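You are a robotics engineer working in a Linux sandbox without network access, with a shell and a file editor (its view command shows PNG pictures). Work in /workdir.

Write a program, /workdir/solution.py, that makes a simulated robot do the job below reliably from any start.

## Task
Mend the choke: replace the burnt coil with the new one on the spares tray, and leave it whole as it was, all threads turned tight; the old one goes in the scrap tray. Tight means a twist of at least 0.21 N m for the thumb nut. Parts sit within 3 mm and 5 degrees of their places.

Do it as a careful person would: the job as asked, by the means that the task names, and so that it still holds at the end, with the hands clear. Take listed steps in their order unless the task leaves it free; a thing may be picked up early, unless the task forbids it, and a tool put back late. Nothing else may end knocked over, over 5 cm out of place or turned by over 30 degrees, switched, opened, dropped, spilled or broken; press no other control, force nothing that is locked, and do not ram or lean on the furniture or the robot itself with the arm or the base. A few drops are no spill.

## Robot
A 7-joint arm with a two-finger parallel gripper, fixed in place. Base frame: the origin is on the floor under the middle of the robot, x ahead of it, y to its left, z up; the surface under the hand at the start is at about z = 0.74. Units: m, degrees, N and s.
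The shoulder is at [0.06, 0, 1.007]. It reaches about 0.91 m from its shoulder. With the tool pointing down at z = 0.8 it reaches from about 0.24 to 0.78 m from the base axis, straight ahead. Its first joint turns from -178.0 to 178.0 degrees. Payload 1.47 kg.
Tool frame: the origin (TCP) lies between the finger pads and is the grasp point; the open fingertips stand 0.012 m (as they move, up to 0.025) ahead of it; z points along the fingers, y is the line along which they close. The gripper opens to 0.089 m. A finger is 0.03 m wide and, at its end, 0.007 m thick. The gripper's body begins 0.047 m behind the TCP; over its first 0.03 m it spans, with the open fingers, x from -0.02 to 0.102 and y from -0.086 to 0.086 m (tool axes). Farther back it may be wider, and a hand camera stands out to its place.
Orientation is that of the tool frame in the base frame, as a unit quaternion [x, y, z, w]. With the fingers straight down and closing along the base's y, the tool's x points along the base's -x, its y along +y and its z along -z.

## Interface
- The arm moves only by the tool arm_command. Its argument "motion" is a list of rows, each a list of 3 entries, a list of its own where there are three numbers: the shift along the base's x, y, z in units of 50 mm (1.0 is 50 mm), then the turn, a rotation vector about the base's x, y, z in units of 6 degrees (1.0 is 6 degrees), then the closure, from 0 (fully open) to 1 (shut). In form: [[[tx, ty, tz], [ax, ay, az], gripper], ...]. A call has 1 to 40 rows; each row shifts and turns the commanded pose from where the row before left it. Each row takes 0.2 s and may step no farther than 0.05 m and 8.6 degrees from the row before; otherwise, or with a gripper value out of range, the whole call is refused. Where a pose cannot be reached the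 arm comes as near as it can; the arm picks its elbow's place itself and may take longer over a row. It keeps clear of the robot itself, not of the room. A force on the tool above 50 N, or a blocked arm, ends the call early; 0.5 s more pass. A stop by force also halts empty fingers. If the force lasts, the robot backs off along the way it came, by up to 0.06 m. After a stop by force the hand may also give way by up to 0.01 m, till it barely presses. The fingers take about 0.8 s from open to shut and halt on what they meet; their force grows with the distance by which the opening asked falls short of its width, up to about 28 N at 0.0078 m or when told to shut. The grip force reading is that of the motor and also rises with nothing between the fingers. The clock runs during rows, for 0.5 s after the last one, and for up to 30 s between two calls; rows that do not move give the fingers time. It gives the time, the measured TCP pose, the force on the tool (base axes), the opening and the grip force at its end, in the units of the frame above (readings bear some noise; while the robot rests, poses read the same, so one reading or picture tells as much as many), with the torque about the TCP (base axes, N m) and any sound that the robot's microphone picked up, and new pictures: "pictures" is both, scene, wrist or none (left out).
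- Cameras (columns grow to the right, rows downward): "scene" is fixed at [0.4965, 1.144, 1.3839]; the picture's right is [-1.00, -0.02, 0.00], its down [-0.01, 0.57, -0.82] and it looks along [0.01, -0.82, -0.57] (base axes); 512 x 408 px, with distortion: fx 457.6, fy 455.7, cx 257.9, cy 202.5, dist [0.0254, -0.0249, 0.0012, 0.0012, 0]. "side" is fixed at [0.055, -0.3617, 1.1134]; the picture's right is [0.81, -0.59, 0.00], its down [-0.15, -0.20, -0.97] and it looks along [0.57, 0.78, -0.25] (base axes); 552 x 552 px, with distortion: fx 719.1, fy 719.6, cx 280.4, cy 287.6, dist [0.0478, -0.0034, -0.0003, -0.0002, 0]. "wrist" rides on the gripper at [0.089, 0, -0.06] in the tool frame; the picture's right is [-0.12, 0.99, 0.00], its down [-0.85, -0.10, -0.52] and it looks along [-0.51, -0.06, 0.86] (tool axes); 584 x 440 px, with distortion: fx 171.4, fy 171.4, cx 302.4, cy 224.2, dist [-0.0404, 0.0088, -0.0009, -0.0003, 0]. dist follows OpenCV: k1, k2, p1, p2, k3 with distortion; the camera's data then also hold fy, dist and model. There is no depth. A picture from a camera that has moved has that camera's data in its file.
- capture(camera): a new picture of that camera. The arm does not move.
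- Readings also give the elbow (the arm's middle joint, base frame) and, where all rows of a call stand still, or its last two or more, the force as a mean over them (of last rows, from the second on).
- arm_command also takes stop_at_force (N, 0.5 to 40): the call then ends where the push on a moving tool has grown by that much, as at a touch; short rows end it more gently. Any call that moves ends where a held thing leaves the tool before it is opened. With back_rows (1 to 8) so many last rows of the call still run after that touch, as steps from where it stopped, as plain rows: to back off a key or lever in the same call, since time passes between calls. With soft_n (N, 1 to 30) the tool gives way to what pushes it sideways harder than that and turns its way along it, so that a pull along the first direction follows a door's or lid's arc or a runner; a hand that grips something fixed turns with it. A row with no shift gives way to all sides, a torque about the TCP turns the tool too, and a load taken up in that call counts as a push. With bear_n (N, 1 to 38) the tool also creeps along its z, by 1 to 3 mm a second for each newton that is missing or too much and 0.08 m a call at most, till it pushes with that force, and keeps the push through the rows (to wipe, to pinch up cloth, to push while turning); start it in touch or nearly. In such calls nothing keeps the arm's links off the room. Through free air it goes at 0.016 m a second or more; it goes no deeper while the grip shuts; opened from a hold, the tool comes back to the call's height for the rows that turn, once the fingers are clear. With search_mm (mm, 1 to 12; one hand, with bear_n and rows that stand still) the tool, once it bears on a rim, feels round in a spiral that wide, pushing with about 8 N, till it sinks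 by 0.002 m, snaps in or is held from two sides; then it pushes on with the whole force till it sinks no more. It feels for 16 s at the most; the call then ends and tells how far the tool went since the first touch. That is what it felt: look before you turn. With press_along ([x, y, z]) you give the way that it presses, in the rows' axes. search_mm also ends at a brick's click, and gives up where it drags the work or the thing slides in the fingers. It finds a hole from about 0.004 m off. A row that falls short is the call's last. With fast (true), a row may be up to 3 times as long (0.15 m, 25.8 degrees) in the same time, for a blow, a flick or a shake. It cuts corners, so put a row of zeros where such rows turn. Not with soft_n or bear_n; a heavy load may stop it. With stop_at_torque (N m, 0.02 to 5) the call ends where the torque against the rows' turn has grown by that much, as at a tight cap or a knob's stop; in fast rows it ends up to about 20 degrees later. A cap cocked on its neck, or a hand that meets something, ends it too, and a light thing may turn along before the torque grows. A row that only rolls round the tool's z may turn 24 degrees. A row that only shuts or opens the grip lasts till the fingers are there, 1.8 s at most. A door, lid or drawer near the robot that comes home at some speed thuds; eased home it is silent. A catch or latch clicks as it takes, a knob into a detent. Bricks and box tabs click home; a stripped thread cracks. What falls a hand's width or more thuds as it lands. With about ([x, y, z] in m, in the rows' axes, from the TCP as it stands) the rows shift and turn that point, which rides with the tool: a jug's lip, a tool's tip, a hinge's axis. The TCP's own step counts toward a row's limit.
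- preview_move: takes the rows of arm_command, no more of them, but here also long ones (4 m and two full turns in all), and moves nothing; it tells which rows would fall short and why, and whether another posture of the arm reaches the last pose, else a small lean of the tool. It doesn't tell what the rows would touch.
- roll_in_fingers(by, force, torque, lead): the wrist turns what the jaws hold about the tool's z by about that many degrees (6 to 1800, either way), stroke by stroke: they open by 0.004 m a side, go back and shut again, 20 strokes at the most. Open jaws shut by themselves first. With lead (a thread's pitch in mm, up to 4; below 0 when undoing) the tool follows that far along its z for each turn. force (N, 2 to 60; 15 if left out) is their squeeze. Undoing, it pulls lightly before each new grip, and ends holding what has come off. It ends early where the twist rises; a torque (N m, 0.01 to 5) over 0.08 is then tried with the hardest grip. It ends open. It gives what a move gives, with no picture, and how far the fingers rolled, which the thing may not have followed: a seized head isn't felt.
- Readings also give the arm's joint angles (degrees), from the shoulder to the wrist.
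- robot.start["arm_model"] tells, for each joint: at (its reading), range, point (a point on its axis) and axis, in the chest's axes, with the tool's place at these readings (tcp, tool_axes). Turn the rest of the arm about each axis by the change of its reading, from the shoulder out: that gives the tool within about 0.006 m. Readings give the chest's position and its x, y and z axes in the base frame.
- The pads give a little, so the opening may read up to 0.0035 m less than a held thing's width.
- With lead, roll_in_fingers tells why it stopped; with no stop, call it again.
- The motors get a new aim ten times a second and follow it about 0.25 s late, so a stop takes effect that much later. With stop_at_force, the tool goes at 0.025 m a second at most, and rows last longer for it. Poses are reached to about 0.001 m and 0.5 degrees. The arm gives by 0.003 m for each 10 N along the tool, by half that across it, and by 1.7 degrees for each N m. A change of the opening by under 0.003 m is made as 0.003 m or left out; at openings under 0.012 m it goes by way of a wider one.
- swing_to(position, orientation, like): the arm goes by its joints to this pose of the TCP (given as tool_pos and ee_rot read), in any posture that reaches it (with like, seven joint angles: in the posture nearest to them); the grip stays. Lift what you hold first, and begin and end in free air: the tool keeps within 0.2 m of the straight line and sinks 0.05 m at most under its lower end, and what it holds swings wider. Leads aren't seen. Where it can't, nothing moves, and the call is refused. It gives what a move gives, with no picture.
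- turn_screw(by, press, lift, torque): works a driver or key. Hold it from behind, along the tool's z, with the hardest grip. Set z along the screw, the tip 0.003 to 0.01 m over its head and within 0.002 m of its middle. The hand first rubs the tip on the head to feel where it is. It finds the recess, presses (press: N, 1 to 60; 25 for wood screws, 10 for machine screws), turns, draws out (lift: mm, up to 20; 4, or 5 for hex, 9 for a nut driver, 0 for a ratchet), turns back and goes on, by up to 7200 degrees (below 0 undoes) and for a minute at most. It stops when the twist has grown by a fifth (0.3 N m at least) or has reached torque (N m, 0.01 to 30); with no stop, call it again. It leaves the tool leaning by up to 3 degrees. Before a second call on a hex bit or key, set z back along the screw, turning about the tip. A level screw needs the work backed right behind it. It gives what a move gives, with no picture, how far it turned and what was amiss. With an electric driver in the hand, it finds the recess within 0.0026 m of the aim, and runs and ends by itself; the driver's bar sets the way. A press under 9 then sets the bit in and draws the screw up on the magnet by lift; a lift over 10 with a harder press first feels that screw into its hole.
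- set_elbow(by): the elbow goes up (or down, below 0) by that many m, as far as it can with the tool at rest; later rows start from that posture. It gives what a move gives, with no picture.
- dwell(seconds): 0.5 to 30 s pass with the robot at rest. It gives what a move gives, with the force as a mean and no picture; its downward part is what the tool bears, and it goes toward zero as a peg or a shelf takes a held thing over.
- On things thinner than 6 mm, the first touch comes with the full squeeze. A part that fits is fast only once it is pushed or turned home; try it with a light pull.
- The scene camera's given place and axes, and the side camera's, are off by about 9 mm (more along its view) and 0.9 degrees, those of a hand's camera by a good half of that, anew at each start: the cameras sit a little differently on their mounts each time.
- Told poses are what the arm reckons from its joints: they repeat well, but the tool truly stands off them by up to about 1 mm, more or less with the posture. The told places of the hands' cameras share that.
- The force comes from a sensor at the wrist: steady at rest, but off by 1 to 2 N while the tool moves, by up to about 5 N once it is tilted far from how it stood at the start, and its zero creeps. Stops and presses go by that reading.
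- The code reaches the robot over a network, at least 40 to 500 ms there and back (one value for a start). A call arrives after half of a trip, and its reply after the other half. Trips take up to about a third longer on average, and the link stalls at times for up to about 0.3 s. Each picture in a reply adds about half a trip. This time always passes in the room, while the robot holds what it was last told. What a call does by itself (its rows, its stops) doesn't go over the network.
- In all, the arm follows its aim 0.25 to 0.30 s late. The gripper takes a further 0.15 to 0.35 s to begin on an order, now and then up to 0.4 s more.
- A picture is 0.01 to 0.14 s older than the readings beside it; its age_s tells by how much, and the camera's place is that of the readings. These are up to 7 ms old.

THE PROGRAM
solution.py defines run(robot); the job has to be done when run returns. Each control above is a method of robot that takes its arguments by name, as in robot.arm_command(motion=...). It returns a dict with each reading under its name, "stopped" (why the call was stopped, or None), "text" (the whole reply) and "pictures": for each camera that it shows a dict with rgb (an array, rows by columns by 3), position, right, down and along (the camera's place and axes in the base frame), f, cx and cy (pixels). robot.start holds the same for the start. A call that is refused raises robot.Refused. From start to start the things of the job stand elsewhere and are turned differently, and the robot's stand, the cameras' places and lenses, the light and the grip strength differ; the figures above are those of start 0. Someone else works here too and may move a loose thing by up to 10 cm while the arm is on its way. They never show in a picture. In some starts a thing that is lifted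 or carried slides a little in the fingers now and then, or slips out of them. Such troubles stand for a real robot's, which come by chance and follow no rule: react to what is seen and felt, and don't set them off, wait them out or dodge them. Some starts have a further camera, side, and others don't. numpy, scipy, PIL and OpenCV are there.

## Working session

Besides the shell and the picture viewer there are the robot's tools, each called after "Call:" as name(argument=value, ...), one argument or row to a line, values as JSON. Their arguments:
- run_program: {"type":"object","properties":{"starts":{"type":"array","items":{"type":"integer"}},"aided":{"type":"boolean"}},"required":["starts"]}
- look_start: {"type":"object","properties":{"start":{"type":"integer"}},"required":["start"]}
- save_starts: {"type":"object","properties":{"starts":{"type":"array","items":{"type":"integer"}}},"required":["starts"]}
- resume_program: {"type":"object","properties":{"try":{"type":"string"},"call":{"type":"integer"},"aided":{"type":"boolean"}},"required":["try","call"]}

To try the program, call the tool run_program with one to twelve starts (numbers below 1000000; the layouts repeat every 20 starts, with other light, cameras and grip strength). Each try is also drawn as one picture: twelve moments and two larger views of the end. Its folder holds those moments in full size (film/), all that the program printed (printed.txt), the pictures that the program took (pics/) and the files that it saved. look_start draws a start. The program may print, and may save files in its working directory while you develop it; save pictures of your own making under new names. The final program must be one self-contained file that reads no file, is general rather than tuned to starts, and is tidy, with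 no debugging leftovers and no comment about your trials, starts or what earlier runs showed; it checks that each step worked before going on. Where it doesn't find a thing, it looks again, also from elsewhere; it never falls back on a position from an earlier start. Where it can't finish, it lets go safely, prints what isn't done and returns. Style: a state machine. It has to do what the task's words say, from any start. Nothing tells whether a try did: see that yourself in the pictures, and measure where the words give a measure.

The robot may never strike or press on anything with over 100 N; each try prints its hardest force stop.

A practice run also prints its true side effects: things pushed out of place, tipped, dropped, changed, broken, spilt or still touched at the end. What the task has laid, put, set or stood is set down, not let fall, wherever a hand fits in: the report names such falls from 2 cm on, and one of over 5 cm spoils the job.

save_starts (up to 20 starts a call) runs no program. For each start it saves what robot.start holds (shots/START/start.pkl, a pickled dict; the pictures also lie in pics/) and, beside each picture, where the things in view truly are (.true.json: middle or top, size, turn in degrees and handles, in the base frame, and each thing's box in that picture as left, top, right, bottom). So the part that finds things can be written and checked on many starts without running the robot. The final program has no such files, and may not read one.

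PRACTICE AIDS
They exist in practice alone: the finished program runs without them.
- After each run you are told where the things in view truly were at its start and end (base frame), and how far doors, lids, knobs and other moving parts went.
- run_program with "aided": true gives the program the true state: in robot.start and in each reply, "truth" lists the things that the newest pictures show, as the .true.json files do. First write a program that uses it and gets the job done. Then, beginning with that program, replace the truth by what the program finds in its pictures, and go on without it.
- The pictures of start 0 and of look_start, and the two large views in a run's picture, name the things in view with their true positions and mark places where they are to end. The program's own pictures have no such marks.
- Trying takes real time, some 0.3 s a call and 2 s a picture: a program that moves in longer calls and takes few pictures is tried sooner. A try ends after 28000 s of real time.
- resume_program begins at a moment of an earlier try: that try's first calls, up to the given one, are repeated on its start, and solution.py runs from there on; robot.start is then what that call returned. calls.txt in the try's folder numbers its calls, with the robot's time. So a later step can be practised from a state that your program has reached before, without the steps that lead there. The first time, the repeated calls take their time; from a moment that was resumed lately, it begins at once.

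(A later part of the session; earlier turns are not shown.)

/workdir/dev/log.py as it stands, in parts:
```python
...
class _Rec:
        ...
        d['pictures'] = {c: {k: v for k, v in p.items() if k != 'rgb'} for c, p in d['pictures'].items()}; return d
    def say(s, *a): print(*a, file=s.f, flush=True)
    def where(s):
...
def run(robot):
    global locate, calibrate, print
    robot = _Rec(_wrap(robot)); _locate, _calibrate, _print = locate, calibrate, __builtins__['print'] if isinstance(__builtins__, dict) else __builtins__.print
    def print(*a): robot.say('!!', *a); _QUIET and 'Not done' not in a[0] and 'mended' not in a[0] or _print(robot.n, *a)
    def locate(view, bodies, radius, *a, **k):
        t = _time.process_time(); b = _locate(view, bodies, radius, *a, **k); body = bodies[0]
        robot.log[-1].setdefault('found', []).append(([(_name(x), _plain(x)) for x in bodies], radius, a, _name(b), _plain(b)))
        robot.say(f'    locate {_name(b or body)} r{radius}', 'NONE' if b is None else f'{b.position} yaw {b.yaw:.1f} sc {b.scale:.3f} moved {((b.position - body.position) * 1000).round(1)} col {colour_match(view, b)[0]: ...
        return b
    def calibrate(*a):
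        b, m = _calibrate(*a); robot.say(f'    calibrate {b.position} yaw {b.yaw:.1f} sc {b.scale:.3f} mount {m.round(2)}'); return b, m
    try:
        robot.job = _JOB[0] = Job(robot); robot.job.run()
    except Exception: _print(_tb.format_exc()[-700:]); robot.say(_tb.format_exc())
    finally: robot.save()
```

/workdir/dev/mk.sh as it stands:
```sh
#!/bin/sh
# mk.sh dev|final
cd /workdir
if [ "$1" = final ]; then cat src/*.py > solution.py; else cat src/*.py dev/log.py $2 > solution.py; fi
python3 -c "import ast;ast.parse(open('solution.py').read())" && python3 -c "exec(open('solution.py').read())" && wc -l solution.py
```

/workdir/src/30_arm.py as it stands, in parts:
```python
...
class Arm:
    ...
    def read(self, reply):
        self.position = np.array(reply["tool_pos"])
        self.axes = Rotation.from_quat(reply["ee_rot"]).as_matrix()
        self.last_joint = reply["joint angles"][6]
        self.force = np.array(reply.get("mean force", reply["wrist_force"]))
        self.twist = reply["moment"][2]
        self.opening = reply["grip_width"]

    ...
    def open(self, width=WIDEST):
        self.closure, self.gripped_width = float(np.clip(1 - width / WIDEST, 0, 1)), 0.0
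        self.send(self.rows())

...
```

```bash
cd /workdir && cat src/30_arm.py src/40_bench.py
```

```text
# ---------------------------------------------------------------- arm

SHOULDER = np.array([0.06, 0.0, 1.007])
MIN_STRETCH, MAX_STRETCH = 0.25, 0.635
MAX_ROLL, MAX_TILT = 150.0, 62.0
WIDEST = 0.0888
GAPE = 0.022  # how much wider than a part the fingers open to take it
SIDEWAYS_STIFFNESS = 2500.0
STILL = [0.0, 0.0, 0.0]
DOWNWARD = np.diag([1.0, -1.0, -1.0])

# Balls that enclose the hand (x, y, z, radius in mm), and a finger from the inside of its tip.
HAND_BALLS = [(0, -28, -70, 28), (0, 28, -70, 28), (0, -15, -115, 45), (0, 15, -115, 45),
              (0, 0, -180, 50), (0, 0, -250, 55), (60, 0, -90, 20), (95, 0, -75, 25),
              (-45, 0, -100, 20)]
FINGER_BALLS = [(-9, 4, -6, 7), (9, 4, -6, 7), (0, 6, -27, 15), (0, 20, -60, 24)]


class Trouble(Exception):
    """A step did not work."""


@dataclass(frozen=True)
class Pose:
    """A place of the TCP.

    heading is the bearing of the hand's camera side; tilt swings the fingers
    that way, and lean swings them to the left of it.
    """
    position: np.ndarray
    heading: float
    tilt: float = 0.0
    lean: float = 0.0

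    @property
    def axes(self):
        return turn_z(self.heading) @ turn((self.lean, 0, 0)) @ turn((0, -self.tilt, 0)) @ DOWNWARD

    @property
    def roll(self):
        """About the angle of the arm's last joint."""
        return wrap(bearing(self.position - SHOULDER) - self.heading)

    @property
    def wrist(self):
        along = self.axes[:, 2]
        flange = self.position - 0.247 * along
        across = np.cross(along, np.cross(SHOULDER - flange, along))
        return flange + 0.076 * across / length(across)

    @property
    def stretch(self):
        return length(self.wrist - SHOULDER)

    @property
    def reachable(self):
        return MIN_STRETCH < self.stretch < MAX_STRETCH and abs(self.roll) <= MAX_ROLL

    def moved(self, up=0.0, ahead=0.0, left=0.0):
        return replace(self, position=self.position + turn_z(self.heading) @ (ahead, left, up))

    def raised_to(self, height):
        return self.moved(up=max(0.0, height - self.position[2]))

    def within_reach(self):
        """This pose, shifted towards or away from the robot as far as need be."""
        excess = self.stretch - np.clip(self.stretch, MIN_STRETCH, MAX_STRETCH)
        outward = turn_z(bearing(self.position - SHOULDER))[:, 0]
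        return replace(self, position=self.position - excess * outward)

    def clearance(self, opening, obstacles):
        """The least room between the obstacles and the hand or the forearm."""
        half, tip = opening / 2 / MM, tip_ahead(opening) / MM
        balls = np.array(HAND_BALLS + [(x, side * (half + y), tip + z, radius)
                                       for x, y, z, radius in FINGER_BALLS for side in (-1, 1)]) * MM
        forearm = np.linspace(self.wrist, (self.wrist + SHOULDER) / 2, 6)
        middles = np.vstack([self.position + balls[:, :3] @ self.axes.T, forearm])
        radii = np.append(balls[:, 3], [0.05] * len(forearm))
        return min((body.distance(middles) - radii).min() for body in obstacles)


def pose_with_roll(position, roll, tilt=0.0, lean=0.0):
    return Pose(position, bearing(position - SHOULDER) - roll, tilt, lean)


def upright_pose(position, heading, period=180.0):
    """Of the poses whose headings are whole periods from this one, that with the least roll."""
    return pose_with_roll(position, wrap(Pose(position, heading).roll, period))


class Arm:
    """Moves the robot and keeps its newest readings."""

    def __init__(self, robot):
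        self.robot = robot
        self.closure, self.gripped_width = 0.0, 0.0
        self.mount = np.zeros(6)
        self.white = white_of(robot.start["pictures"]["wrist"])
        self.idle_force, self.idle_twist = np.zeros(3), 0.0
        self.read(robot.start)

    def read(self, reply):
        self.position = np.array(reply["tool_pos"])
        self.axes = Rotation.from_quat(reply["ee_rot"]).as_matrix()
        self.last_joint = reply["joint angles"][6]
        self.force = np.array(reply.get("mean force", reply["wrist_force"]))
        self.twist = reply["moment"][2]
        self.opening = reply["grip_width"]

    @property
    def pose(self):
        heading, lean, dip = Rotation.from_matrix(self.axes @ DOWNWARD).as_euler("ZXY", degrees=True)
        return Pose(self.position, heading, -dip, lean)

    @property
    def roll(self):
        return self.last_joint + wrap(self.pose.roll - self.last_joint)

    def look(self):
        picture = self.robot.capture(camera="wrist")["pictures"]["wrist"]
        hand = hand_body(self.position, self.axes, self.opening)
        return View(picture, self.white, self.mount, [hand])

    def rows(self, shift=STILL, rotvec=STILL, step=0.04, turn_step=8.0):
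        count = int(max(1, np.ceil(length(shift) / step), np.ceil(length(rotvec) / turn_step)))
        return [[(np.array(shift) / count / 0.05).tolist(),
                 (np.array(rotvec) / count / 6).tolist(), self.closure]] * count

    def send(self, rows, **guards):
        """Runs the rows; gives the reason if they were stopped."""
        for first in range(0, len(rows), 40):
            reply = self.robot.arm_command(motion=rows[first:first + 40], **guards)
            self.read(reply)
            if "left the tool" in str(reply["stopped"]) or self.opening < self.gripped_width - 0.007:
                self.gripped_width = 0.0
                raise Trouble("a part slipped out of the fingers")
            if reply["stopped"]:
                return reply["stopped"]
        return None

    def rest(self):
        """Stands still until the force and the twist read steadily."""
        self.send(self.rows() * 3)

    def tare(self):
        self.rest()
        self.idle_force, self.idle_twist = self.force, self.twist

    def open(self, width=WIDEST):
        self.closure, self.gripped_width = float(np.clip(1 - width / WIDEST, 0, 1)), 0.0
        self.send(self.rows())

    def shut(self):
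        self.open(0.0)
        self.gripped_width = self.opening

    def move(self, goal, step=0.02, **guards):
        """Straight to a pose close by."""
        rotvec = rotvec_of(goal.axes @ self.axes.T)
        return self.send(self.rows(goal.position - self.position, rotvec, step, 4.0), **guards)

    def approach(self, goal, tolerance=1.5 * MM):
        """Slowly to a pose among the things, where nothing should be in the way."""
        for _ in range(3):
            stopped = self.move(goal, 5 * MM, stop_at_force=6)
            short = length(goal.position - self.position)
            if stopped and short > 0.006:
                raise Trouble("the hand met something in its way")
            if stopped:
                goal = goal.raised_to(self.position[2] + 0.002)
            elif short < tolerance:
                break

    def ease(self, height, force=4.0, step=2 * MM):
        """Up or down until something holds, giving way sideways; tells if it got to the height."""
        for _ in range(8):
            before = self.position[2]
            if not self.send(self.rows((height - before) * UP, step=step), stop_at_force=force):
                return True
            self.rest()
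            if abs(self.position[2] - before) < MM:
                break
            self.send(self.rows(at_height(self.force - self.idle_force, 0) / SIDEWAYS_STIFFNESS))
        return False

    def spin(self, angle, rise=0.0, step=23.0, **guards):
        """Rolls the upright hand; a positive angle undoes a thread."""
        return self.send(self.rows(rise * UP, angle * UP, turn_step=step), **guards)

    def travel(self, goal, height):
        """To any pose, crossing the bench at no less than the height and never winding up the wrist."""
        first, last = self.pose.raised_to(height), goal.raised_to(height)
        angles = np.array([(self.roll, first.tilt, first.lean), (last.roll, last.tilt, last.lean)])
        count = 2 + int(max(length(last.position - first.position) / 0.03,
                            *np.ptp(angles, axis=0) / (6, 4, 4)))
        rows, before = [], self
        for position, turns in zip(np.linspace(first.position, last.position, count),
                                   np.linspace(*angles, count)):
            pose = pose_with_roll(position, *turns).within_reach()
            rows += self.rows(pose.position - before.position, rotvec_of(pose.axes @ before.axes.T))
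            before = pose
        stop = self.send(rows)
        if stop:
            raise Trouble(f"the arm was stopped on its way ({stop})")


# ---------------------------------------------------------------- what is known of the bench

@dataclass(eq=False)
class Part:
    """A part of the choke, with its measures in the choke's mm."""
    name: str
    postures: tuple        # the ways in which it can lie, upright first
    leg: float
    seat: float            # height of its foot in the finished choke
    mouth: float           # height of its foot where it is threaded on
    mounted: bool = True
    excess: float = 0.0    # how far above its seat it was last felt, in metres
    body: Body = None      # where it lies while it is not mounted


def grip_pose(body, heading, tilt=0.0):
    """The pose in which the fingertips close on the body's middle."""
    unit, pinch, angle = body.scale * MM, 0.01, np.radians(tilt)
    height = body.shape.grip * unit + 0.015 * abs(np.sin(angle)) + pinch * np.cos(angle)
    pose = Pose(body.position + height * body.axes[:, 2], heading, tilt)
    behind = tip_ahead(body.shape.width * unit) - pinch
    return replace(pose, position=pose.position - behind * pose.axes[:, 2])


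def width_of(body):
    return body.shape.width * body.scale * MM


class Bench:
    """The things on the bench as they were last seen, and the poses that follow from them."""

    def __init__(self):
        self.nuts = [Part("thumb nut", NUT, leg, NUT_SEAT, STUD_TOP) for leg in LEGS]
        self.yoke = Part("yoke", YOKE, 0.0, YOKE_SEAT, STUD_TOP)
        self.burnt = Part("burnt coil", BURNT_COIL, BURNT_LEG, COIL_SEAT, YOKE_SEAT)
        self.spare = Part("new coil", GOOD_COIL, BURNT_LEG, COIL_SEAT, YOKE_SEAT, mounted=False)
        self.parts = [*self.nuts, self.yoke, self.burnt, self.spare,
                      Part("good coil", GOOD_COIL, GOOD_LEG, COIL_SEAT, YOKE_SEAT)]
        self.core = Body(CORE, at_height(SHOULDER, ROUGH_BENCH_HEIGHT))
        self.scrap_tray = self.spares_tray = self.leaflet = self.top = None

    @property
    def height(self):
        return self.core.position[2]

    @property
    def choke(self):
        mounted = [(p.postures[0], p.leg, p.seat) for p in self.parts if p.mounted]
        return replace(self.core, shape=choke_shape(mounted))

    def on_leg(self, part, height):
        """The part on its leg, with its foot at that height of the choke."""
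        return replace(self.core, shape=part.postures[0],
                       position=self.core.to_world((part.leg, 0, height)))

    def grip_on_leg(self, part, height):
        body = self.on_leg(part, height)
        return grip_pose(body, upright_pose(body.position, body.yaw).heading)

    def obstacles(self, but):
        loose = [p.body for p in self.parts if not p.mounted and p is not but]
        return [self.choke, self.scrap_tray, self.spares_tray, self.leaflet, *loose]

    def blockers(self, but):
        """The obstacles, and a slab that rules out what lies before the bench's front edge."""
        brink = Shape([box(400, 1000, 0, 12, x=self.top.shape.solids[0, 3] + 400)])
        return self.obstacles(but) + [replace(self.top, shape=brink)]

    def in_tray(self, body, tray):
        return np.abs(tray.to_local(body.outline)[:, :2]).max() < tray.shape.solids[0, 3]

    def level_under(self, part, body):
        """The height of the level floor under the body; None if it may rest on another thing."""
        if self.in_tray(body, self.scrap_tray) or self.in_tray(body, self.spares_tray):
            return self.height + TRAY_FLOOR * MM
        feet = np.linspace(body.position, body.outline, 4) * (1, 1, 0) + self.height * UP
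        free = all(other.distance(feet).min() > MM for other in self.obstacles(part))
        return self.height if free else None

    def is_parked(self, part):
        """Whether the part stands upright and free on the bench."""
        return (not part.mounted and part.body.shape is part.postures[0]
                and self.level_under(part, part.body) == self.height)

    def ways_to_lie(self, part, *places):
        return [Body(posture, place, scale=self.core.scale)
                for posture in part.postures for place in places]

    def grip_on(self, part):
        """The handiest grip on the loose part that is in reach and has room."""
        body = part.body
        best_tilt = min(0.0, MAX_TILT - body.shape.righting[0])
        grips = [(abs(tilt - best_tilt) + 2 * abs(skew), grip_pose(body, body.yaw + side + skew, tilt))
                 for side in np.arange(0, 360, body.shape.symmetry or 45)
                 for tilt in np.arange(-15, MAX_TILT, 5) for skew in np.arange(-32, 33, 8)]
        return self.roomiest(part, [(cost + abs(grip.roll) / 40, grip) for cost, grip in grips], 0.003)

    def free_spots(self, part):
        """(cost, place) pairs at which the part can be parked."""
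        spots = square_grid(self.core.position, 0.36, 0.02).reshape(-1, 3)
        room = np.min([-0.7 * self.top.distance(spots)]
                      + [body.distance(spots) for body in self.obstacles(part)], axis=0)
        costs = length(spots - self.core.position) - 4 * np.minimum(room, 0.1)
        usable = (room > 0.04) & (np.abs(length((spots - SHOULDER)[:, :2]) - 0.51) < 0.15)
        return zip(costs[usable], spots[usable])

    def roomiest(self, part, poses, enough):
        """The cheapest of the (cost, pose) pairs that leaves the hand enough room, or else most."""
        obstacles, cramped = self.obstacles(part), []
        for _, pose in sorted(poses, key=lambda item: item[0]):
            room = pose.clearance(width_of(part.body) + GAPE, obstacles) if pose.reachable else -1.0
            if room > enough:
                return pose
            cramped.append((room, pose))
        room, pose = max(cramped, key=lambda item: item[0], default=(-1.0, None))
        if room < -0.012:
            raise Trouble(f"there is no room for the hand at the {part.name}")
        return pose
```

```bash
cd /workdir && cat src/50_skills.py
```

```text
# ---------------------------------------------------------------- skills

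# How far a sighting may differ from what is known: x, y, z (mm), turns (degrees), size (per cent).
UNMEASURED = (6, 6, 0, 0, 0, 8, 10)
MEASURED = (4, 4, 0, 0, 0, 6, 0)
LEVEL = (4, 4, 0, 0, 0, 8, 2)
TUMBLED = (4, 4, 5, 5, 5, 8, 0)

# Where to look from, in turn, for a thing: the hand's extra height, its roll and its advance.
LOOKOUTS = ((0.0, 0, 0.0), (0.09, 0, 0.0), (0.0, 50, 0.0), (0.11, -100, 0.0), (0.11, 100, 0.0),
            (0.11, 0, 0.12), (0.11, -90, 0.15), (0.11, 0, -0.12), (0.11, 90, 0.15))

# Where to feel, in turn, for a leg or a stud: mm ahead and to the left of where it was seen.
FEELERS = sorted(product(np.arange(-4.5, 5, 1.5), (0, -1.3, 1.3)), key=lambda by: np.hypot(by[0], 2 * by[1]))

PITCH = 1.25 * MM
STROKE = 2 * MAX_ROLL
MAX_STROKES = 15
TIGHT, AIMED_TWIST = 0.21, 0.32
SEATED = 2.5 * MM


class Hand:
    """The things that the robot can do with a part."""

    def __init__(self, arm, bench):
        self.arm, self.bench = arm, bench
        self.held = None   # the part between the fingers
        self.hold = None   # its body in the tool frame

    def load_at(self, pose):
        """The held part's body with the tool at the pose."""
        hold = self.hold
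        return replace(hold, position=pose.position + pose.axes @ hold.position, axes=pose.axes @ hold.axes)

    @property
    def safe_height(self):
        """The lowest height of the TCP at which the hand and its load pass over the choke."""
        pose = self.arm.pose
        hang = pose.position[2] - self.load_at(pose).outline[:, 2].min() if self.held else 0.0
        return self.bench.height + 0.14 + max(hang, 0.025)

    def go_over(self, pose):
        self.arm.travel(pose, self.safe_height)

    # Looking

    def look_over(self, pose, rise=0.0, roll=0.0, advance=0.0):
        """A picture of what lies at the pose, from where the hand does not hide it."""
        roll = np.clip(pose.roll + roll, -135, 135)
        for tilt in (0, 15, 30, 45):
            lookout = (pose_with_roll(pose.position, roll / 4 if tilt else roll, tilt)
                       .moved(ahead=advance - 0.05 - 0.1 * np.sin(np.radians(tilt)))
                       .raised_to(self.safe_height + rise))
            if lookout.stretch < MAX_STRETCH + 0.03:
                break
        self.go_over(lookout)
        view = self.arm.look()
        if self.held:
            view.blockers.append(self.load_at(self.arm.pose))
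        return view

    def track(self, name, body, find):
        """Sights the body where it was last, and goes after it if it has been moved."""
        for _ in range(4):
            across = upright_pose(body.position, body.yaw + 90, min(body.shape.symmetry, 180) or 1)
            views = (self.look_over(across, *lookout) for lookout in LOOKOUTS)
            found = next(filter(None, (find(view, body) for view in views)), None)
            if not found:
                break
            if length(found.position - body.position) < 0.02:
                return found
            body = found
        raise Trouble(f"the {name} is not to be found")

    def sight_choke(self, freedom=MEASURED):
        def find(view, choke):
            return locate(view, [choke], 0.02, freedom, 10) or locate(view, [choke], 0.15, freedom)

        self.bench.core = self.track("choke", self.bench.choke, find)

    def sight(self, part):
        """Finds the loose part where it was left, or else however it lies on the bench or the choke."""
        bench = self.bench
        ledges = [bench.core.to_world((0, 0, height)) for height in (COIL_SEAT, YOKE_SEAT, NUT_SEAT)]

        def find(view, body):
            view.blockers += bench.blockers(part)
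            floor = at_height(body.position, bench.height)
            return (locate(view, [body], 0.02, LEVEL, 10)
                    or locate(view, bench.ways_to_lie(part, floor), 0.3, TUMBLED)
                    or locate(view, bench.ways_to_lie(part, *ledges), 0.07, TUMBLED))

        part.body = self.track(part.name, part.body, find)

    def sight_closely(self, part):
        """Brings the open hand close over the loose part, sees just how it lies, and gives the grip."""
        arm, bench = self.arm, self.bench
        for _ in range(4):
            grip = bench.grip_on(part)
            near = bench.roomiest(part, [(up + ahead, grip.moved(up, ahead))
                                         for up in (0.05, 0.09, 0.13) for ahead in (-0.025, 0)], 0.003)
            self.go_over(near)
            arm.open(width_of(part.body) + GAPE)
            arm.approach(near)
            view = arm.look()
            view.blockers += bench.blockers(part)
            level = bench.level_under(part, part.body)
            place = at_height(part.body.position, level or part.body.position[2])
            body = locate(view, bench.ways_to_lie(part, place), 0.015, LEVEL if level else TUMBLED)
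            if not body:
                self.sight(part)
                continue
            as_expected, part.body = body.shape is part.body.shape, body
            if as_expected:
                skew = wrap(body.yaw - grip.heading, body.shape.symmetry or 1)
                return grip_pose(body, grip.heading + skew * (abs(skew) < 4), grip.tilt)
        raise Trouble(f"the {part.name} is not to be made out")

    # Feeling

    def feel_top(self, part, above=0.005, below=0.004):
        """How far above its place the fingertips meet the mounted part's top; None if they don't."""
        arm, seated = self.arm, self.bench.on_leg(part, part.seat)
        opening = width_of(seated) - 0.009
        touch = self.bench.grip_on_leg(part, part.seat)
        touch = touch.raised_to(seated.outline[:, 2].max() + tip_ahead(opening))
        height = touch.position[2]
        self.go_over(touch.moved(up=above + 0.03))
        arm.open(opening)
        arm.tare()
        if arm.ease(height + above, 4.0, 4 * MM) and arm.ease(height - below, 3.0, 0.8 * MM):
            return None
        return arm.position[2] - height

    def check_seat(self, part):
        """Feels whether the part is on its leg, and how far down."""
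        excess = self.feel_top(part)
        part.mounted, part.excess = excess is not None, excess or 0.0

    def is_held_sideways(self):
        """Whether the held part meets resistance both ahead and behind."""
        arm, middle, pushes = self.arm, self.arm.pose, []
        for side in (1, -1):
            arm.move(middle.moved(ahead=side * 0.0025), 0.5 * MM, stop_at_force=3)
            arm.rest()
            pushes.append(side * (arm.idle_force - arm.force) @ middle.axes[:, 0])
        arm.move(middle)
        return min(pushes) > 1.0

    # Taking and leaving

    def shut_on(self, part, body):
        self.arm.shut()
        if abs(self.arm.opening - width_of(body)) > 0.0045:
            raise Trouble(f"the fingers did not shut squarely on the {part.name}")

    def grasp(self, part):
        arm, bench = self.arm, self.bench
        if part.mounted:
            self.sight_choke()
            height = part.seat + part.excess / MM
            part.body, grip = bench.on_leg(part, height), bench.grip_on_leg(part, height)
            arm.open(width_of(part.body) + GAPE)
            self.go_over(grip)
        else:
            self.sight(part)
            grip = self.sight_closely(part)
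        arm.approach(grip, 0.7 * MM)
        arm.tare()
        self.shut_on(part, part.body)
        self.held = part
        self.hold = Body(part.body.shape, (part.body.position - arm.position) @ arm.axes * (1, 0, 1),
                         arm.axes.T @ turn_z(arm.pose.heading), bench.core.scale)

    def release(self):
        """Lets go of the part where it is, and draws the hand back."""
        arm, part, pose = self.arm, self.held, self.arm.pose
        load = self.load_at(pose)
        posture = load.shape if load.axes[2, 2] > 0.9 else part.postures[0]
        part.body = Body(posture, at_height(load.outline.mean(axis=0), self.bench.height),
                         turn_z(pose.heading), load.scale)
        self.held = None
        arm.open(width_of(load) + 0.009)
        arm.move(replace(pose, position=pose.position - 0.04 * pose.axes[:, 2]), 0.01)

    def draw_off(self, force, step=3 * MM):
        """Pulls the held part off the choke; tells whether it came."""
        part = self.held
        clear = self.bench.grip_on_leg(part, STUD_TOP + 8).position[2]
        part.mounted = not self.arm.ease(max(clear, self.arm.position[2]), force, step)
        return not part.mounted

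    def standing_on(self, pose):
        """The pose, shifted so that the held part stands where the TCP was."""
        outline = self.load_at(pose).outline
        foot = at_height(outline.mean(axis=0), outline[:, 2].min())
        return replace(pose, position=2 * pose.position - foot)

    def set_down(self, pose):
        """Lowers the held part until it stands, lets go of it and sees that it is there."""
        arm, part = self.arm, self.held
        self.go_over(pose)
        arm.move(pose.moved(up=0.012), 5 * MM, stop_at_force=5)
        arm.tare()
        for force in (3.0, 12.0):
            stands = not arm.ease(pose.position[2] - 0.015, force)
            if stands and arm.position[2] < pose.position[2] + 0.015:
                self.release()
                self.sight(part)
                return
        raise Trouble(f"the {part.name} did not come to stand")

    def park(self):
        """Sets the held part on a free spot; one that lies is tipped towards upright on the way."""
        tilt, (more, lean) = self.arm.pose.tilt, self.hold.shape.righting
        tilt = min(tilt + more, MAX_TILT) if tilt + more < MAX_TILT + 17 else tilt
        poses = [(cost + abs(roll) * (1 + more / 20) / 2000,
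                  self.standing_on(pose_with_roll(place, roll, tilt, side * lean)))
                 for cost, place in self.bench.free_spots(self.held)
                 for roll in (0, -40, 40, -80, 80) for side in ((-1, 1) if lean else (0,))]
        self.set_down(self.bench.roomiest(self.held, poses, 0.03))

    def thread_on(self):
        """Lowers the held part over its leg or stud as far as it goes, feeling for it if need be."""
        arm, bench, part = self.arm, self.bench, self.held
        mouth = bench.grip_on_leg(part, part.mouth)
        mouth = self.standing_on(replace(mouth, position=bench.on_leg(part, part.mouth).position))
        bottom = mouth.position[2] - (part.mouth - part.seat + 8) * MM
        start = mouth.moved(up=0.01)
        self.go_over(start)
        for ahead, left in FEELERS:
            arm.approach(start.moved(0, ahead * MM, left * MM), 0.4 * MM)
            arm.tare()
            if arm.ease(bottom):
                break
            sunk = mouth.position[2] - arm.position[2]
            if self.is_held_sideways() if part in bench.nuts else sunk > 0.015:
                part.mounted, part.excess = True, 0.0
                return
            arm.move(arm.pose.raised_to(start.position[2]))
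        raise Trouble(f"the {part.name} did not go on")

    # Turning

    def regrip(self, position, roll):
        """Takes the nut anew with the hand rolled back."""
        arm = self.arm
        arm.open(width_of(self.hold) + 0.011)
        arm.spin(arm.roll - roll)
        arm.move(pose_with_roll(position, roll))
        arm.idle_force, arm.idle_twist = arm.force, arm.twist
        self.shut_on(self.held, self.hold)

    def unscrew(self):
        """Turns the held nut until a light pull takes it off its stud."""
        nut, lead = self.held, PITCH * STROKE / 360
        for _ in range(MAX_STROKES):
            self.regrip(self.bench.grip_on_leg(nut, nut.seat).position + nut.excess * UP, MAX_ROLL)
            self.arm.spin(STROKE, lead)
            nut.excess = min(nut.excess + lead, 0.01)
            if nut.excess > 0.0055 and self.draw_off(4.0, 1.2 * MM):
                return
        raise Trouble("the thumb nut does not come off")

    def screw_down(self):
        """Runs the held nut down its stud until it is tight."""
        nut, lead = self.held, PITCH * STROKE / 360
        for _ in range(MAX_STROKES):
            self.regrip(self.bench.grip_on_leg(nut, nut.seat).position + lead * UP, -MAX_ROLL)
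            if self.arm.spin(-STROKE, -lead, 10.0, stop_at_torque=0.15) and self.tighten():
                return
        raise Trouble("the thumb nut does not get tight")

    def tighten(self):
        """Turns on in small steps and reads the twist at rest; tells whether the nut is tight.

        Two readings have to bear it out. The fingers may slip before the aimed twist is reached.
        """
        arm, twists = self.arm, [0.0, 0.0]
        while len(twists) < 25 and twists[-2] < AIMED_TWIST:
            if arm.roll > MAX_ROLL:
                return False
            arm.send(arm.rows(rotvec=-4 * UP) + arm.rows() * 2)
            twists = sorted(twists + [arm.twist - arm.idle_twist])
        return twists[-2] > 1.15 * TIGHT
```

```bash
cd /workdir && cat src/60_job.py; cat dev/tr.sh
```

```text
# ---------------------------------------------------------------- the job

class State(Enum):
    FIND_CHOKE = auto()
    MEASURE_CHOKE = auto()
    MAP_BENCH = auto()
    REMOVE_NUTS = auto()
    REMOVE_YOKE = auto()
    SCRAP_BURNT_COIL = auto()
    FIT_NEW_COIL = auto()
    FIT_YOKE = auto()
    FIT_NUTS = auto()
    INSPECT = auto()
    DONE = auto()
    RECOVER = auto()
    GIVE_UP = auto()


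SWEEPS = ((-35, 0, 25), (55, -65), (-95, 85), (120, -130))
MAX_SETBACKS = 8


class Job:
    """The state machine: each state has a method of its name that gives the next state."""

    def __init__(self, robot):
        self.robot = robot
        self.arm, self.bench = Arm(robot), Bench()
        self.hand = Hand(self.arm, self.bench)
        self.overviews = []
        self.sweeps = iter(SWEEPS)
        self.direction = bearing(self.arm.position - SHOULDER)
        self.step = State.FIND_CHOKE
        self.setbacks, self.tightened = [], []

    def run(self):
        state = self.step
        while state is not State.DONE:
            if state.value < State.DONE.value:
                self.step = state
            try:
                state = getattr(self, state.name.lower())()
            except (Trouble, self.robot.Refused) as trouble:
                print(f"{self.step.name}: {trouble}")
                self.setbacks.append(self.step)
                state = State.RECOVER if self.setbacks.count(self.step) < MAX_SETBACKS else State.GIVE_UP

    def recover(self):
        """Empties the hand, so that the step can begin anew."""
        arm, bench, hand, part = self.arm, self.bench, self.hand, self.hand.held
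        if not part:
            arm.open(arm.opening + 0.01)
        elif part.mounted or not arm.gripped_width:
            at_leg = length((arm.position - bench.on_leg(part, 0).position)[:2]) < 0.05
            hand.release()
            if at_leg:
                hand.check_seat(part)
        else:
            hand.draw_off(12.0)
            hand.park()
        hand.go_over(arm.pose)
        return self.step

    def give_up(self):
        with suppress(Trouble, self.robot.Refused):
            if self.hand.held:
                self.arm.ease(self.bench.height)
                self.hand.release()
        with suppress(Trouble, self.robot.Refused):
            self.arm.open()
            self.withdraw()
        left = [step.name for step in State if self.step.value <= step.value < State.DONE.value]
        print("Not done: " + ", ".join(left))
        return State.DONE

    def withdraw(self):
        self.arm.travel(pose_with_roll(self.arm.position, 0), self.bench.height + 0.3)

    def sweep(self):
        """Adds pictures of the bench, each time from farther to the sides."""
        angles = next(self.sweeps, None)
        if angles is None:
            self.overviews, self.sweeps = [], iter(SWEEPS)
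            raise Trouble("not all things of the job are to be seen")
        for angle in angles:
            position = SHOULDER + turn_z(self.direction + angle) @ (0.48, 0, 0.07)
            self.arm.travel(pose_with_roll(position, 0, 30), position[2])
            self.overviews.append(self.arm.look())

    def spot_on_bench(self, body, radius, step=0.007):
        while not (found := spot(self.overviews, body, radius, step)):
            self.sweep()
        return found[0]

    def find_choke(self):
        bench, scene = self.bench, self.robot.start["pictures"]["scene"]
        for _, guess in search(View(scene, white_of(scene)), bench.choke, 0.95, 0.006)[:1]:
            self.direction = bearing(guess.position - SHOULDER)
        bench.core = self.spot_on_bench(bench.choke, 0.95)
        return State.MEASURE_CHOKE

    def measure_choke(self):
        """Finds the choke's size, the bench's height and how the camera sits."""
        arm, bench, hand = self.arm, self.bench, self.hand
        arm.open()
        bench.core = Body(CORE, at_height(bench.core.position, ROUGH_BENCH_HEIGHT), bench.core.axes)
        hand.sight_choke(UNMEASURED)
        choke, sightings = bench.choke, []
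        for roll, up, ahead, left in ((-60, 0.24, -0.04, 0.06), (-135, 0.175, -0.035, -0.05),
                                      (-45, 0.175, -0.07, 0.0), (-45, 0.175, -0.015, -0.04),
                                      (45, 0.175, -0.035, 0.05), (135, 0.175, -0.035, 0.0)):
            hand.go_over(pose_with_roll(choke.position, roll).moved(up, ahead, left))
            view = arm.look()
            if seen := locate(view, [choke], 0.02, UNMEASURED, 10):
                sightings.append((view, seen))
        if len(sightings) < 4:
            raise Trouble("the choke was not seen from all sides")
        bench.core, arm.mount = calibrate(sightings)
        excess = hand.feel_top(bench.yoke, 0.022, 0.022)
        if excess is None:
            raise Trouble("the yoke is not felt where it was seen")
        bench.core, arm.mount = calibrate([(view, bench.core) for view, _ in sightings],
                                          bench.core.to_world((0, 0, NUT_SEAT))[2] + excess)
        return State.MAP_BENCH

    def map_bench(self):
        bench = self.bench
        self.hand.go_over(self.arm.pose)
        for view in self.overviews:
            view.mount = self.arm.mount
        bench.scrap_tray = self.spot_on_bench(Body(SCRAP_TRAY, bench.core.position), 0.7)
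        bench.spares_tray = self.spot_on_bench(Body(SPARES_TRAY, bench.core.position), 0.6)
        bench.leaflet = self.spot_on_bench(Body(LEAFLET, bench.core.position), 0.6, 0.012)
        spare = Body(GOOD_COIL[0], bench.spares_tray.to_world((0, 0, TRAY_FLOOR)), scale=bench.core.scale)
        bench.spare.body = replace(self.spot_on_bench(spare, 0.08, 0.004), scale=spare.scale)
        things = [bench.core, bench.scrap_tray, bench.spares_tray, bench.leaflet]
        while not (top := bench_top(self.overviews, things)):
            self.sweep()
        bench.top = top
        return State.REMOVE_NUTS

    def take_off(self, part):
        """Takes the part from the choke, or from where it has fallen."""
        hand = self.hand
        hand.grasp(part)
        if part.mounted and part in self.bench.nuts:
            hand.unscrew()
        elif part.mounted and not hand.draw_off(12.0):
            raise Trouble(f"the {part.name} does not come off")

    def lay_aside(self, part):
        """Handles the part until it stands upright on a free spot."""
        for _ in range(6):
            if self.bench.is_parked(part):
                return
            self.take_off(part)
            self.hand.park()
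        raise Trouble(f"the {part.name} does not stand upright")

    def remove_nuts(self):
        for nut in self.bench.nuts:
            self.lay_aside(nut)
        return State.REMOVE_YOKE

    def remove_yoke(self):
        self.lay_aside(self.bench.yoke)
        return State.SCRAP_BURNT_COIL

    def sight_scrap_tray(self):
        self.bench.scrap_tray = self.hand.track(
            "scrap tray", self.bench.scrap_tray, lambda view, tray: next(iter(spot([view], tray, 0.15)), None))
        return self.bench.scrap_tray

    def scrap_burnt_coil(self):
        bench, hand = self.bench, self.hand
        self.take_off(bench.burnt)
        tray = self.sight_scrap_tray()
        hand.set_down(hand.standing_on(upright_pose(tray.to_world((0, 0, TRAY_FLOOR)), tray.yaw, 90)))
        if not bench.in_tray(bench.burnt.body, self.sight_scrap_tray()):
            raise Trouble("the burnt coil is not in the scrap tray")
        return State.FIT_NEW_COIL

    def take_squarely(self, part):
        """Takes the part, upright and with an upright hand; it is moved first where that needs it."""
        bench, hand = self.bench, self.hand
        for _ in range(6):
            was_loose = not part.mounted
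            hand.sight_choke()
            self.take_off(part)
            if was_loose and bench.is_parked(part) and abs(self.arm.pose.tilt) < 2:
                return
            hand.park()
        raise Trouble(f"the {part.name} is not to be taken squarely")

    def fit(self, part):
        """Puts the part on the choke, turns it tight if it is a nut, and feels that it is home."""
        hand, is_nut = self.hand, part in self.bench.nuts
        if part.mounted and part.excess < SEATED:
            hand.grasp(part)
        else:
            self.take_squarely(part)
            hand.thread_on()
        if is_nut:
            hand.screw_down()
        hand.release()
        hand.check_seat(part)
        if not part.mounted or part.excess > SEATED:
            raise Trouble(f"the {part.name} is not down on its seat")

    def fit_new_coil(self):
        self.fit(self.bench.spare)
        return State.FIT_YOKE

    def fit_yoke(self):
        self.fit(self.bench.yoke)
        return State.FIT_NUTS

    def fit_nuts(self):
        for nut in self.bench.nuts:
            if nut not in self.tightened:
                self.fit(nut)
                self.tightened.append(nut)
        return State.INSPECT

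    def inspect(self):
        self.hand.sight_choke()
        self.withdraw()
        print("The choke is mended.")
        return State.DONE


def run(robot):
    Job(robot).run()
#!/bin/sh
# tr.sh RUN START FROM TO : compact trace by call numbers
awk -v a=$3 -v b=$4 '/^#/{n=substr($1,2)+0} n>=a&&n<=b' /workdir/runs/$(printf %03d $1)_start$2/trace.txt | sed -E 's#([a-z_]+/)+([a-z_]+/[a-z_]+)#\2#; s/_force=/f/; s/in row/r/; s/the tool went since the first touch/went/; s/0\././g' | cut -c1-${5:-165}
```

```bash
cd /workdir && python3 - <<'E'
s=open('dev/log.py').read()
s=s.replace("def say(s, *a): print(*a, file=s.f, flush=True)","def say(s, *a): s.f.write(' '.join(map(str, a)) + '\\n'); s.f.flush()")
s=s.replace("_print(_tb.format_exc()[-700:])","_print(_tb.format_exc()[-200:])")
open('dev/log.py','w').write(s)
E
dev/mk.sh dev dev/inject.py
```

```text
1592 solution.py
```

Call:
run_program(
  starts=[0],
  aided=true,
)

```text
start 0: the program ran to its end; ended at 1084 s after 502 calls; force stops 0; side effects: none; picture: runs/016_start0/film.png
truly, at the start (base frame, m): choke core middle [0.608, 0.352, 0.799], turned -33.0 degrees; coil middle [0.577, 0.372, 0.797], turned -33.0 degrees; coil middle [0.493, 0.652, 0.77], turned 68.0 degrees; yoke bar middle [0.608, 0.352, 0.836], turned -33.0 degrees; thumb nut middle [0.577, 0.372, 0.854], turned -33.0 degrees; thumb nut middle [0.639, 0.332, 0.854], turned -33.0 degrees; burnt coil middle [0.639, 0.331, 0.797], turned -33.0 degrees; scrap tray top [0.566, 0.101, 0.744], turned -90.0 degrees; scrap tray middle [0.566, 0.101, 0.753], turned -90.0 degrees
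truly, at the end (base frame, m): choke core middle [0.608, 0.352, 0.799], turned -33.0 degrees; coil middle [0.577, 0.372, 0.797], turned -33.0 degrees; coil middle [0.55, 0.114, 0.779], turned 39.0 degrees; yoke bar middle [0.689, 0.191, 0.75], turned 17.0 degrees; thumb nut middle [0.53, 0.25, 0.748], turned 69.0 degrees; thumb nut middle [0.487, 0.471, 0.748], turned 133.0 degrees; burnt coil middle [0.591, 0.071, 0.769], turned 21.0 degrees; scrap tray top [0.566, 0.098, 0.744], turned -88.0 degrees; scrap tray middle [0.566, 0.098, 0.753], turned -88.0 degrees
502 Not done: FIT_NEW_COIL, FIT_YOKE, FIT_NUTS, INSPECT
```

```bash
cd /workdir && grep -n -B1 '^!!' runs/016_start0/trace.txt | cut -c1-170 | sed -E 's#([a-z_]+/)+([a-z_]+/[a-z_]+/[a-z_]+)#\2#'
```

```text
255-#231 t456.4 thread_on/go_over/travel 15  p[0.5438,0.3198,0.9312] h4.9 t2.5,-0.1 j27 F[0.1,0.4,0.0] M-0.01 w0.0 g23 : INJECTED the held thing left the
256:!! FIT_NEW_COIL: a part slipped out of the fingers
--
391-    locate GOOD_COIL[1] r0.02 [0.5628 0.1323 0.7386] yaw -54.0 sc 1.042 moved [ 0.3 -0.1  0. ] col 0.74 edge 0.69 0.1s
392:!! FIT_NEW_COIL: the new coil is not to be made out
--
429-    locate GOOD_COIL[1] r0.3 [0.562  0.135  0.7384] yaw 1.7 sc 1.054 moved [-1.3  2.3 -1.1] col 0.60 edge 0.65 1.3s
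430:!! FIT_NEW_COIL: there is no room for the hand at the new coil
--
512-    locate GOOD_COIL[1] r0.02 [0.5599 0.1307 0.7476] yaw -63.5 sc 1.034 moved [ 6.6  3.1 -0. ] col 0.83 edge 0.81 0.1s
513:!! FIT_NEW_COIL: the new coil is not to be made out
--
617-    locate GOOD_COIL[1] r0.02 [0.5571 0.1287 0.749 ] yaw -54.9 sc 1.066 moved [-1.  -1.4  0. ] col 0.87 edge 0.80 0.1s
618:!! FIT_NEW_COIL: the new coil is not to be made out
--
680-    locate GOOD_COIL[0] r0.07 [0.6101 0.3364 0.7642] yaw -33.3 sc 1.054 moved [  2.7 -14.3  -6.9] col 0.62 edge 0.81 1.8s
681:!! FIT_NEW_COIL: the new coil is not to be found
--
737-    locate GOOD_COIL[1] r0.02 [0.5282 0.1207 0.7413] yaw 1.4 sc 1.023 moved [-0.4 -0.2  0. ] col 0.64 edge 0.76 0.1s
738:!! FIT_NEW_COIL: the new coil is not to be made out
--
752-#500 t1076.1 grasp/approach/move 11 _force=6 p[0.5491,0.1068,0.8158] h149.2 t25.0,0.1 j-129 F[0.8,0.1,1.2] M0.03 w0.0692 g1 in
753:!! FIT_NEW_COIL: the hand met something in its way
--
755-#502 t1083.7 give_up/withdraw/travel 29  p[0.5486,0.1066,1.0392] h12.4 t-0.2,0.1 j5 F[0.4,0.6,-0.1] M0.01 w0.0888 g0 
756:!! Not done: FIT_NEW_COIL, FIT_YOKE, FIT_NUTS, INSPECT
```

View /workdir/runs/016_start0/film.png

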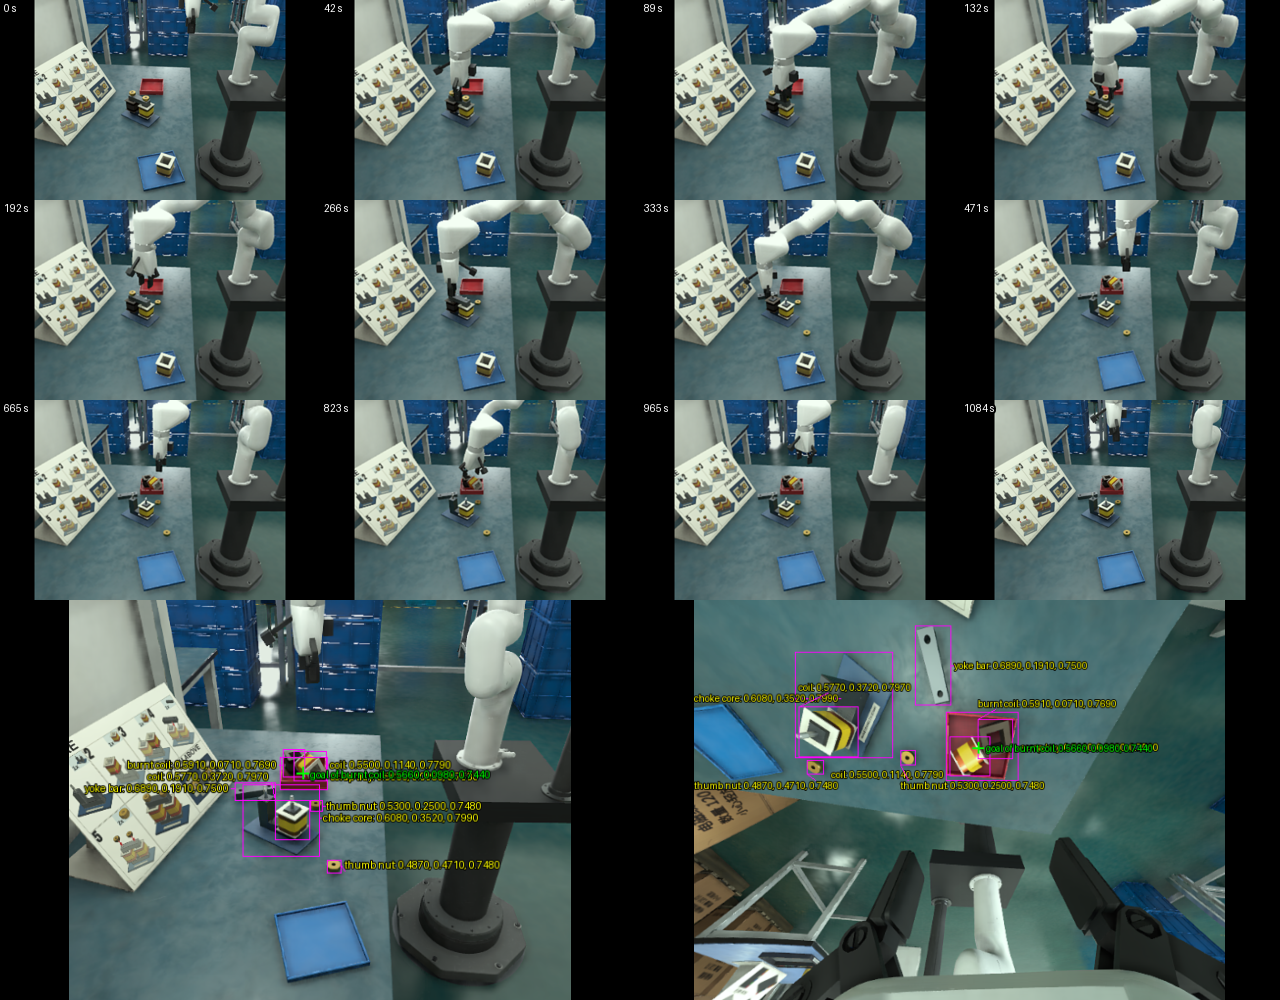

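```bash
cd /workdir && cat > dev/quiet.py <<'E'
_QUIET = True
E
dev/mk.sh dev dev/quiet.py
```

```text
1572 solution.py
```

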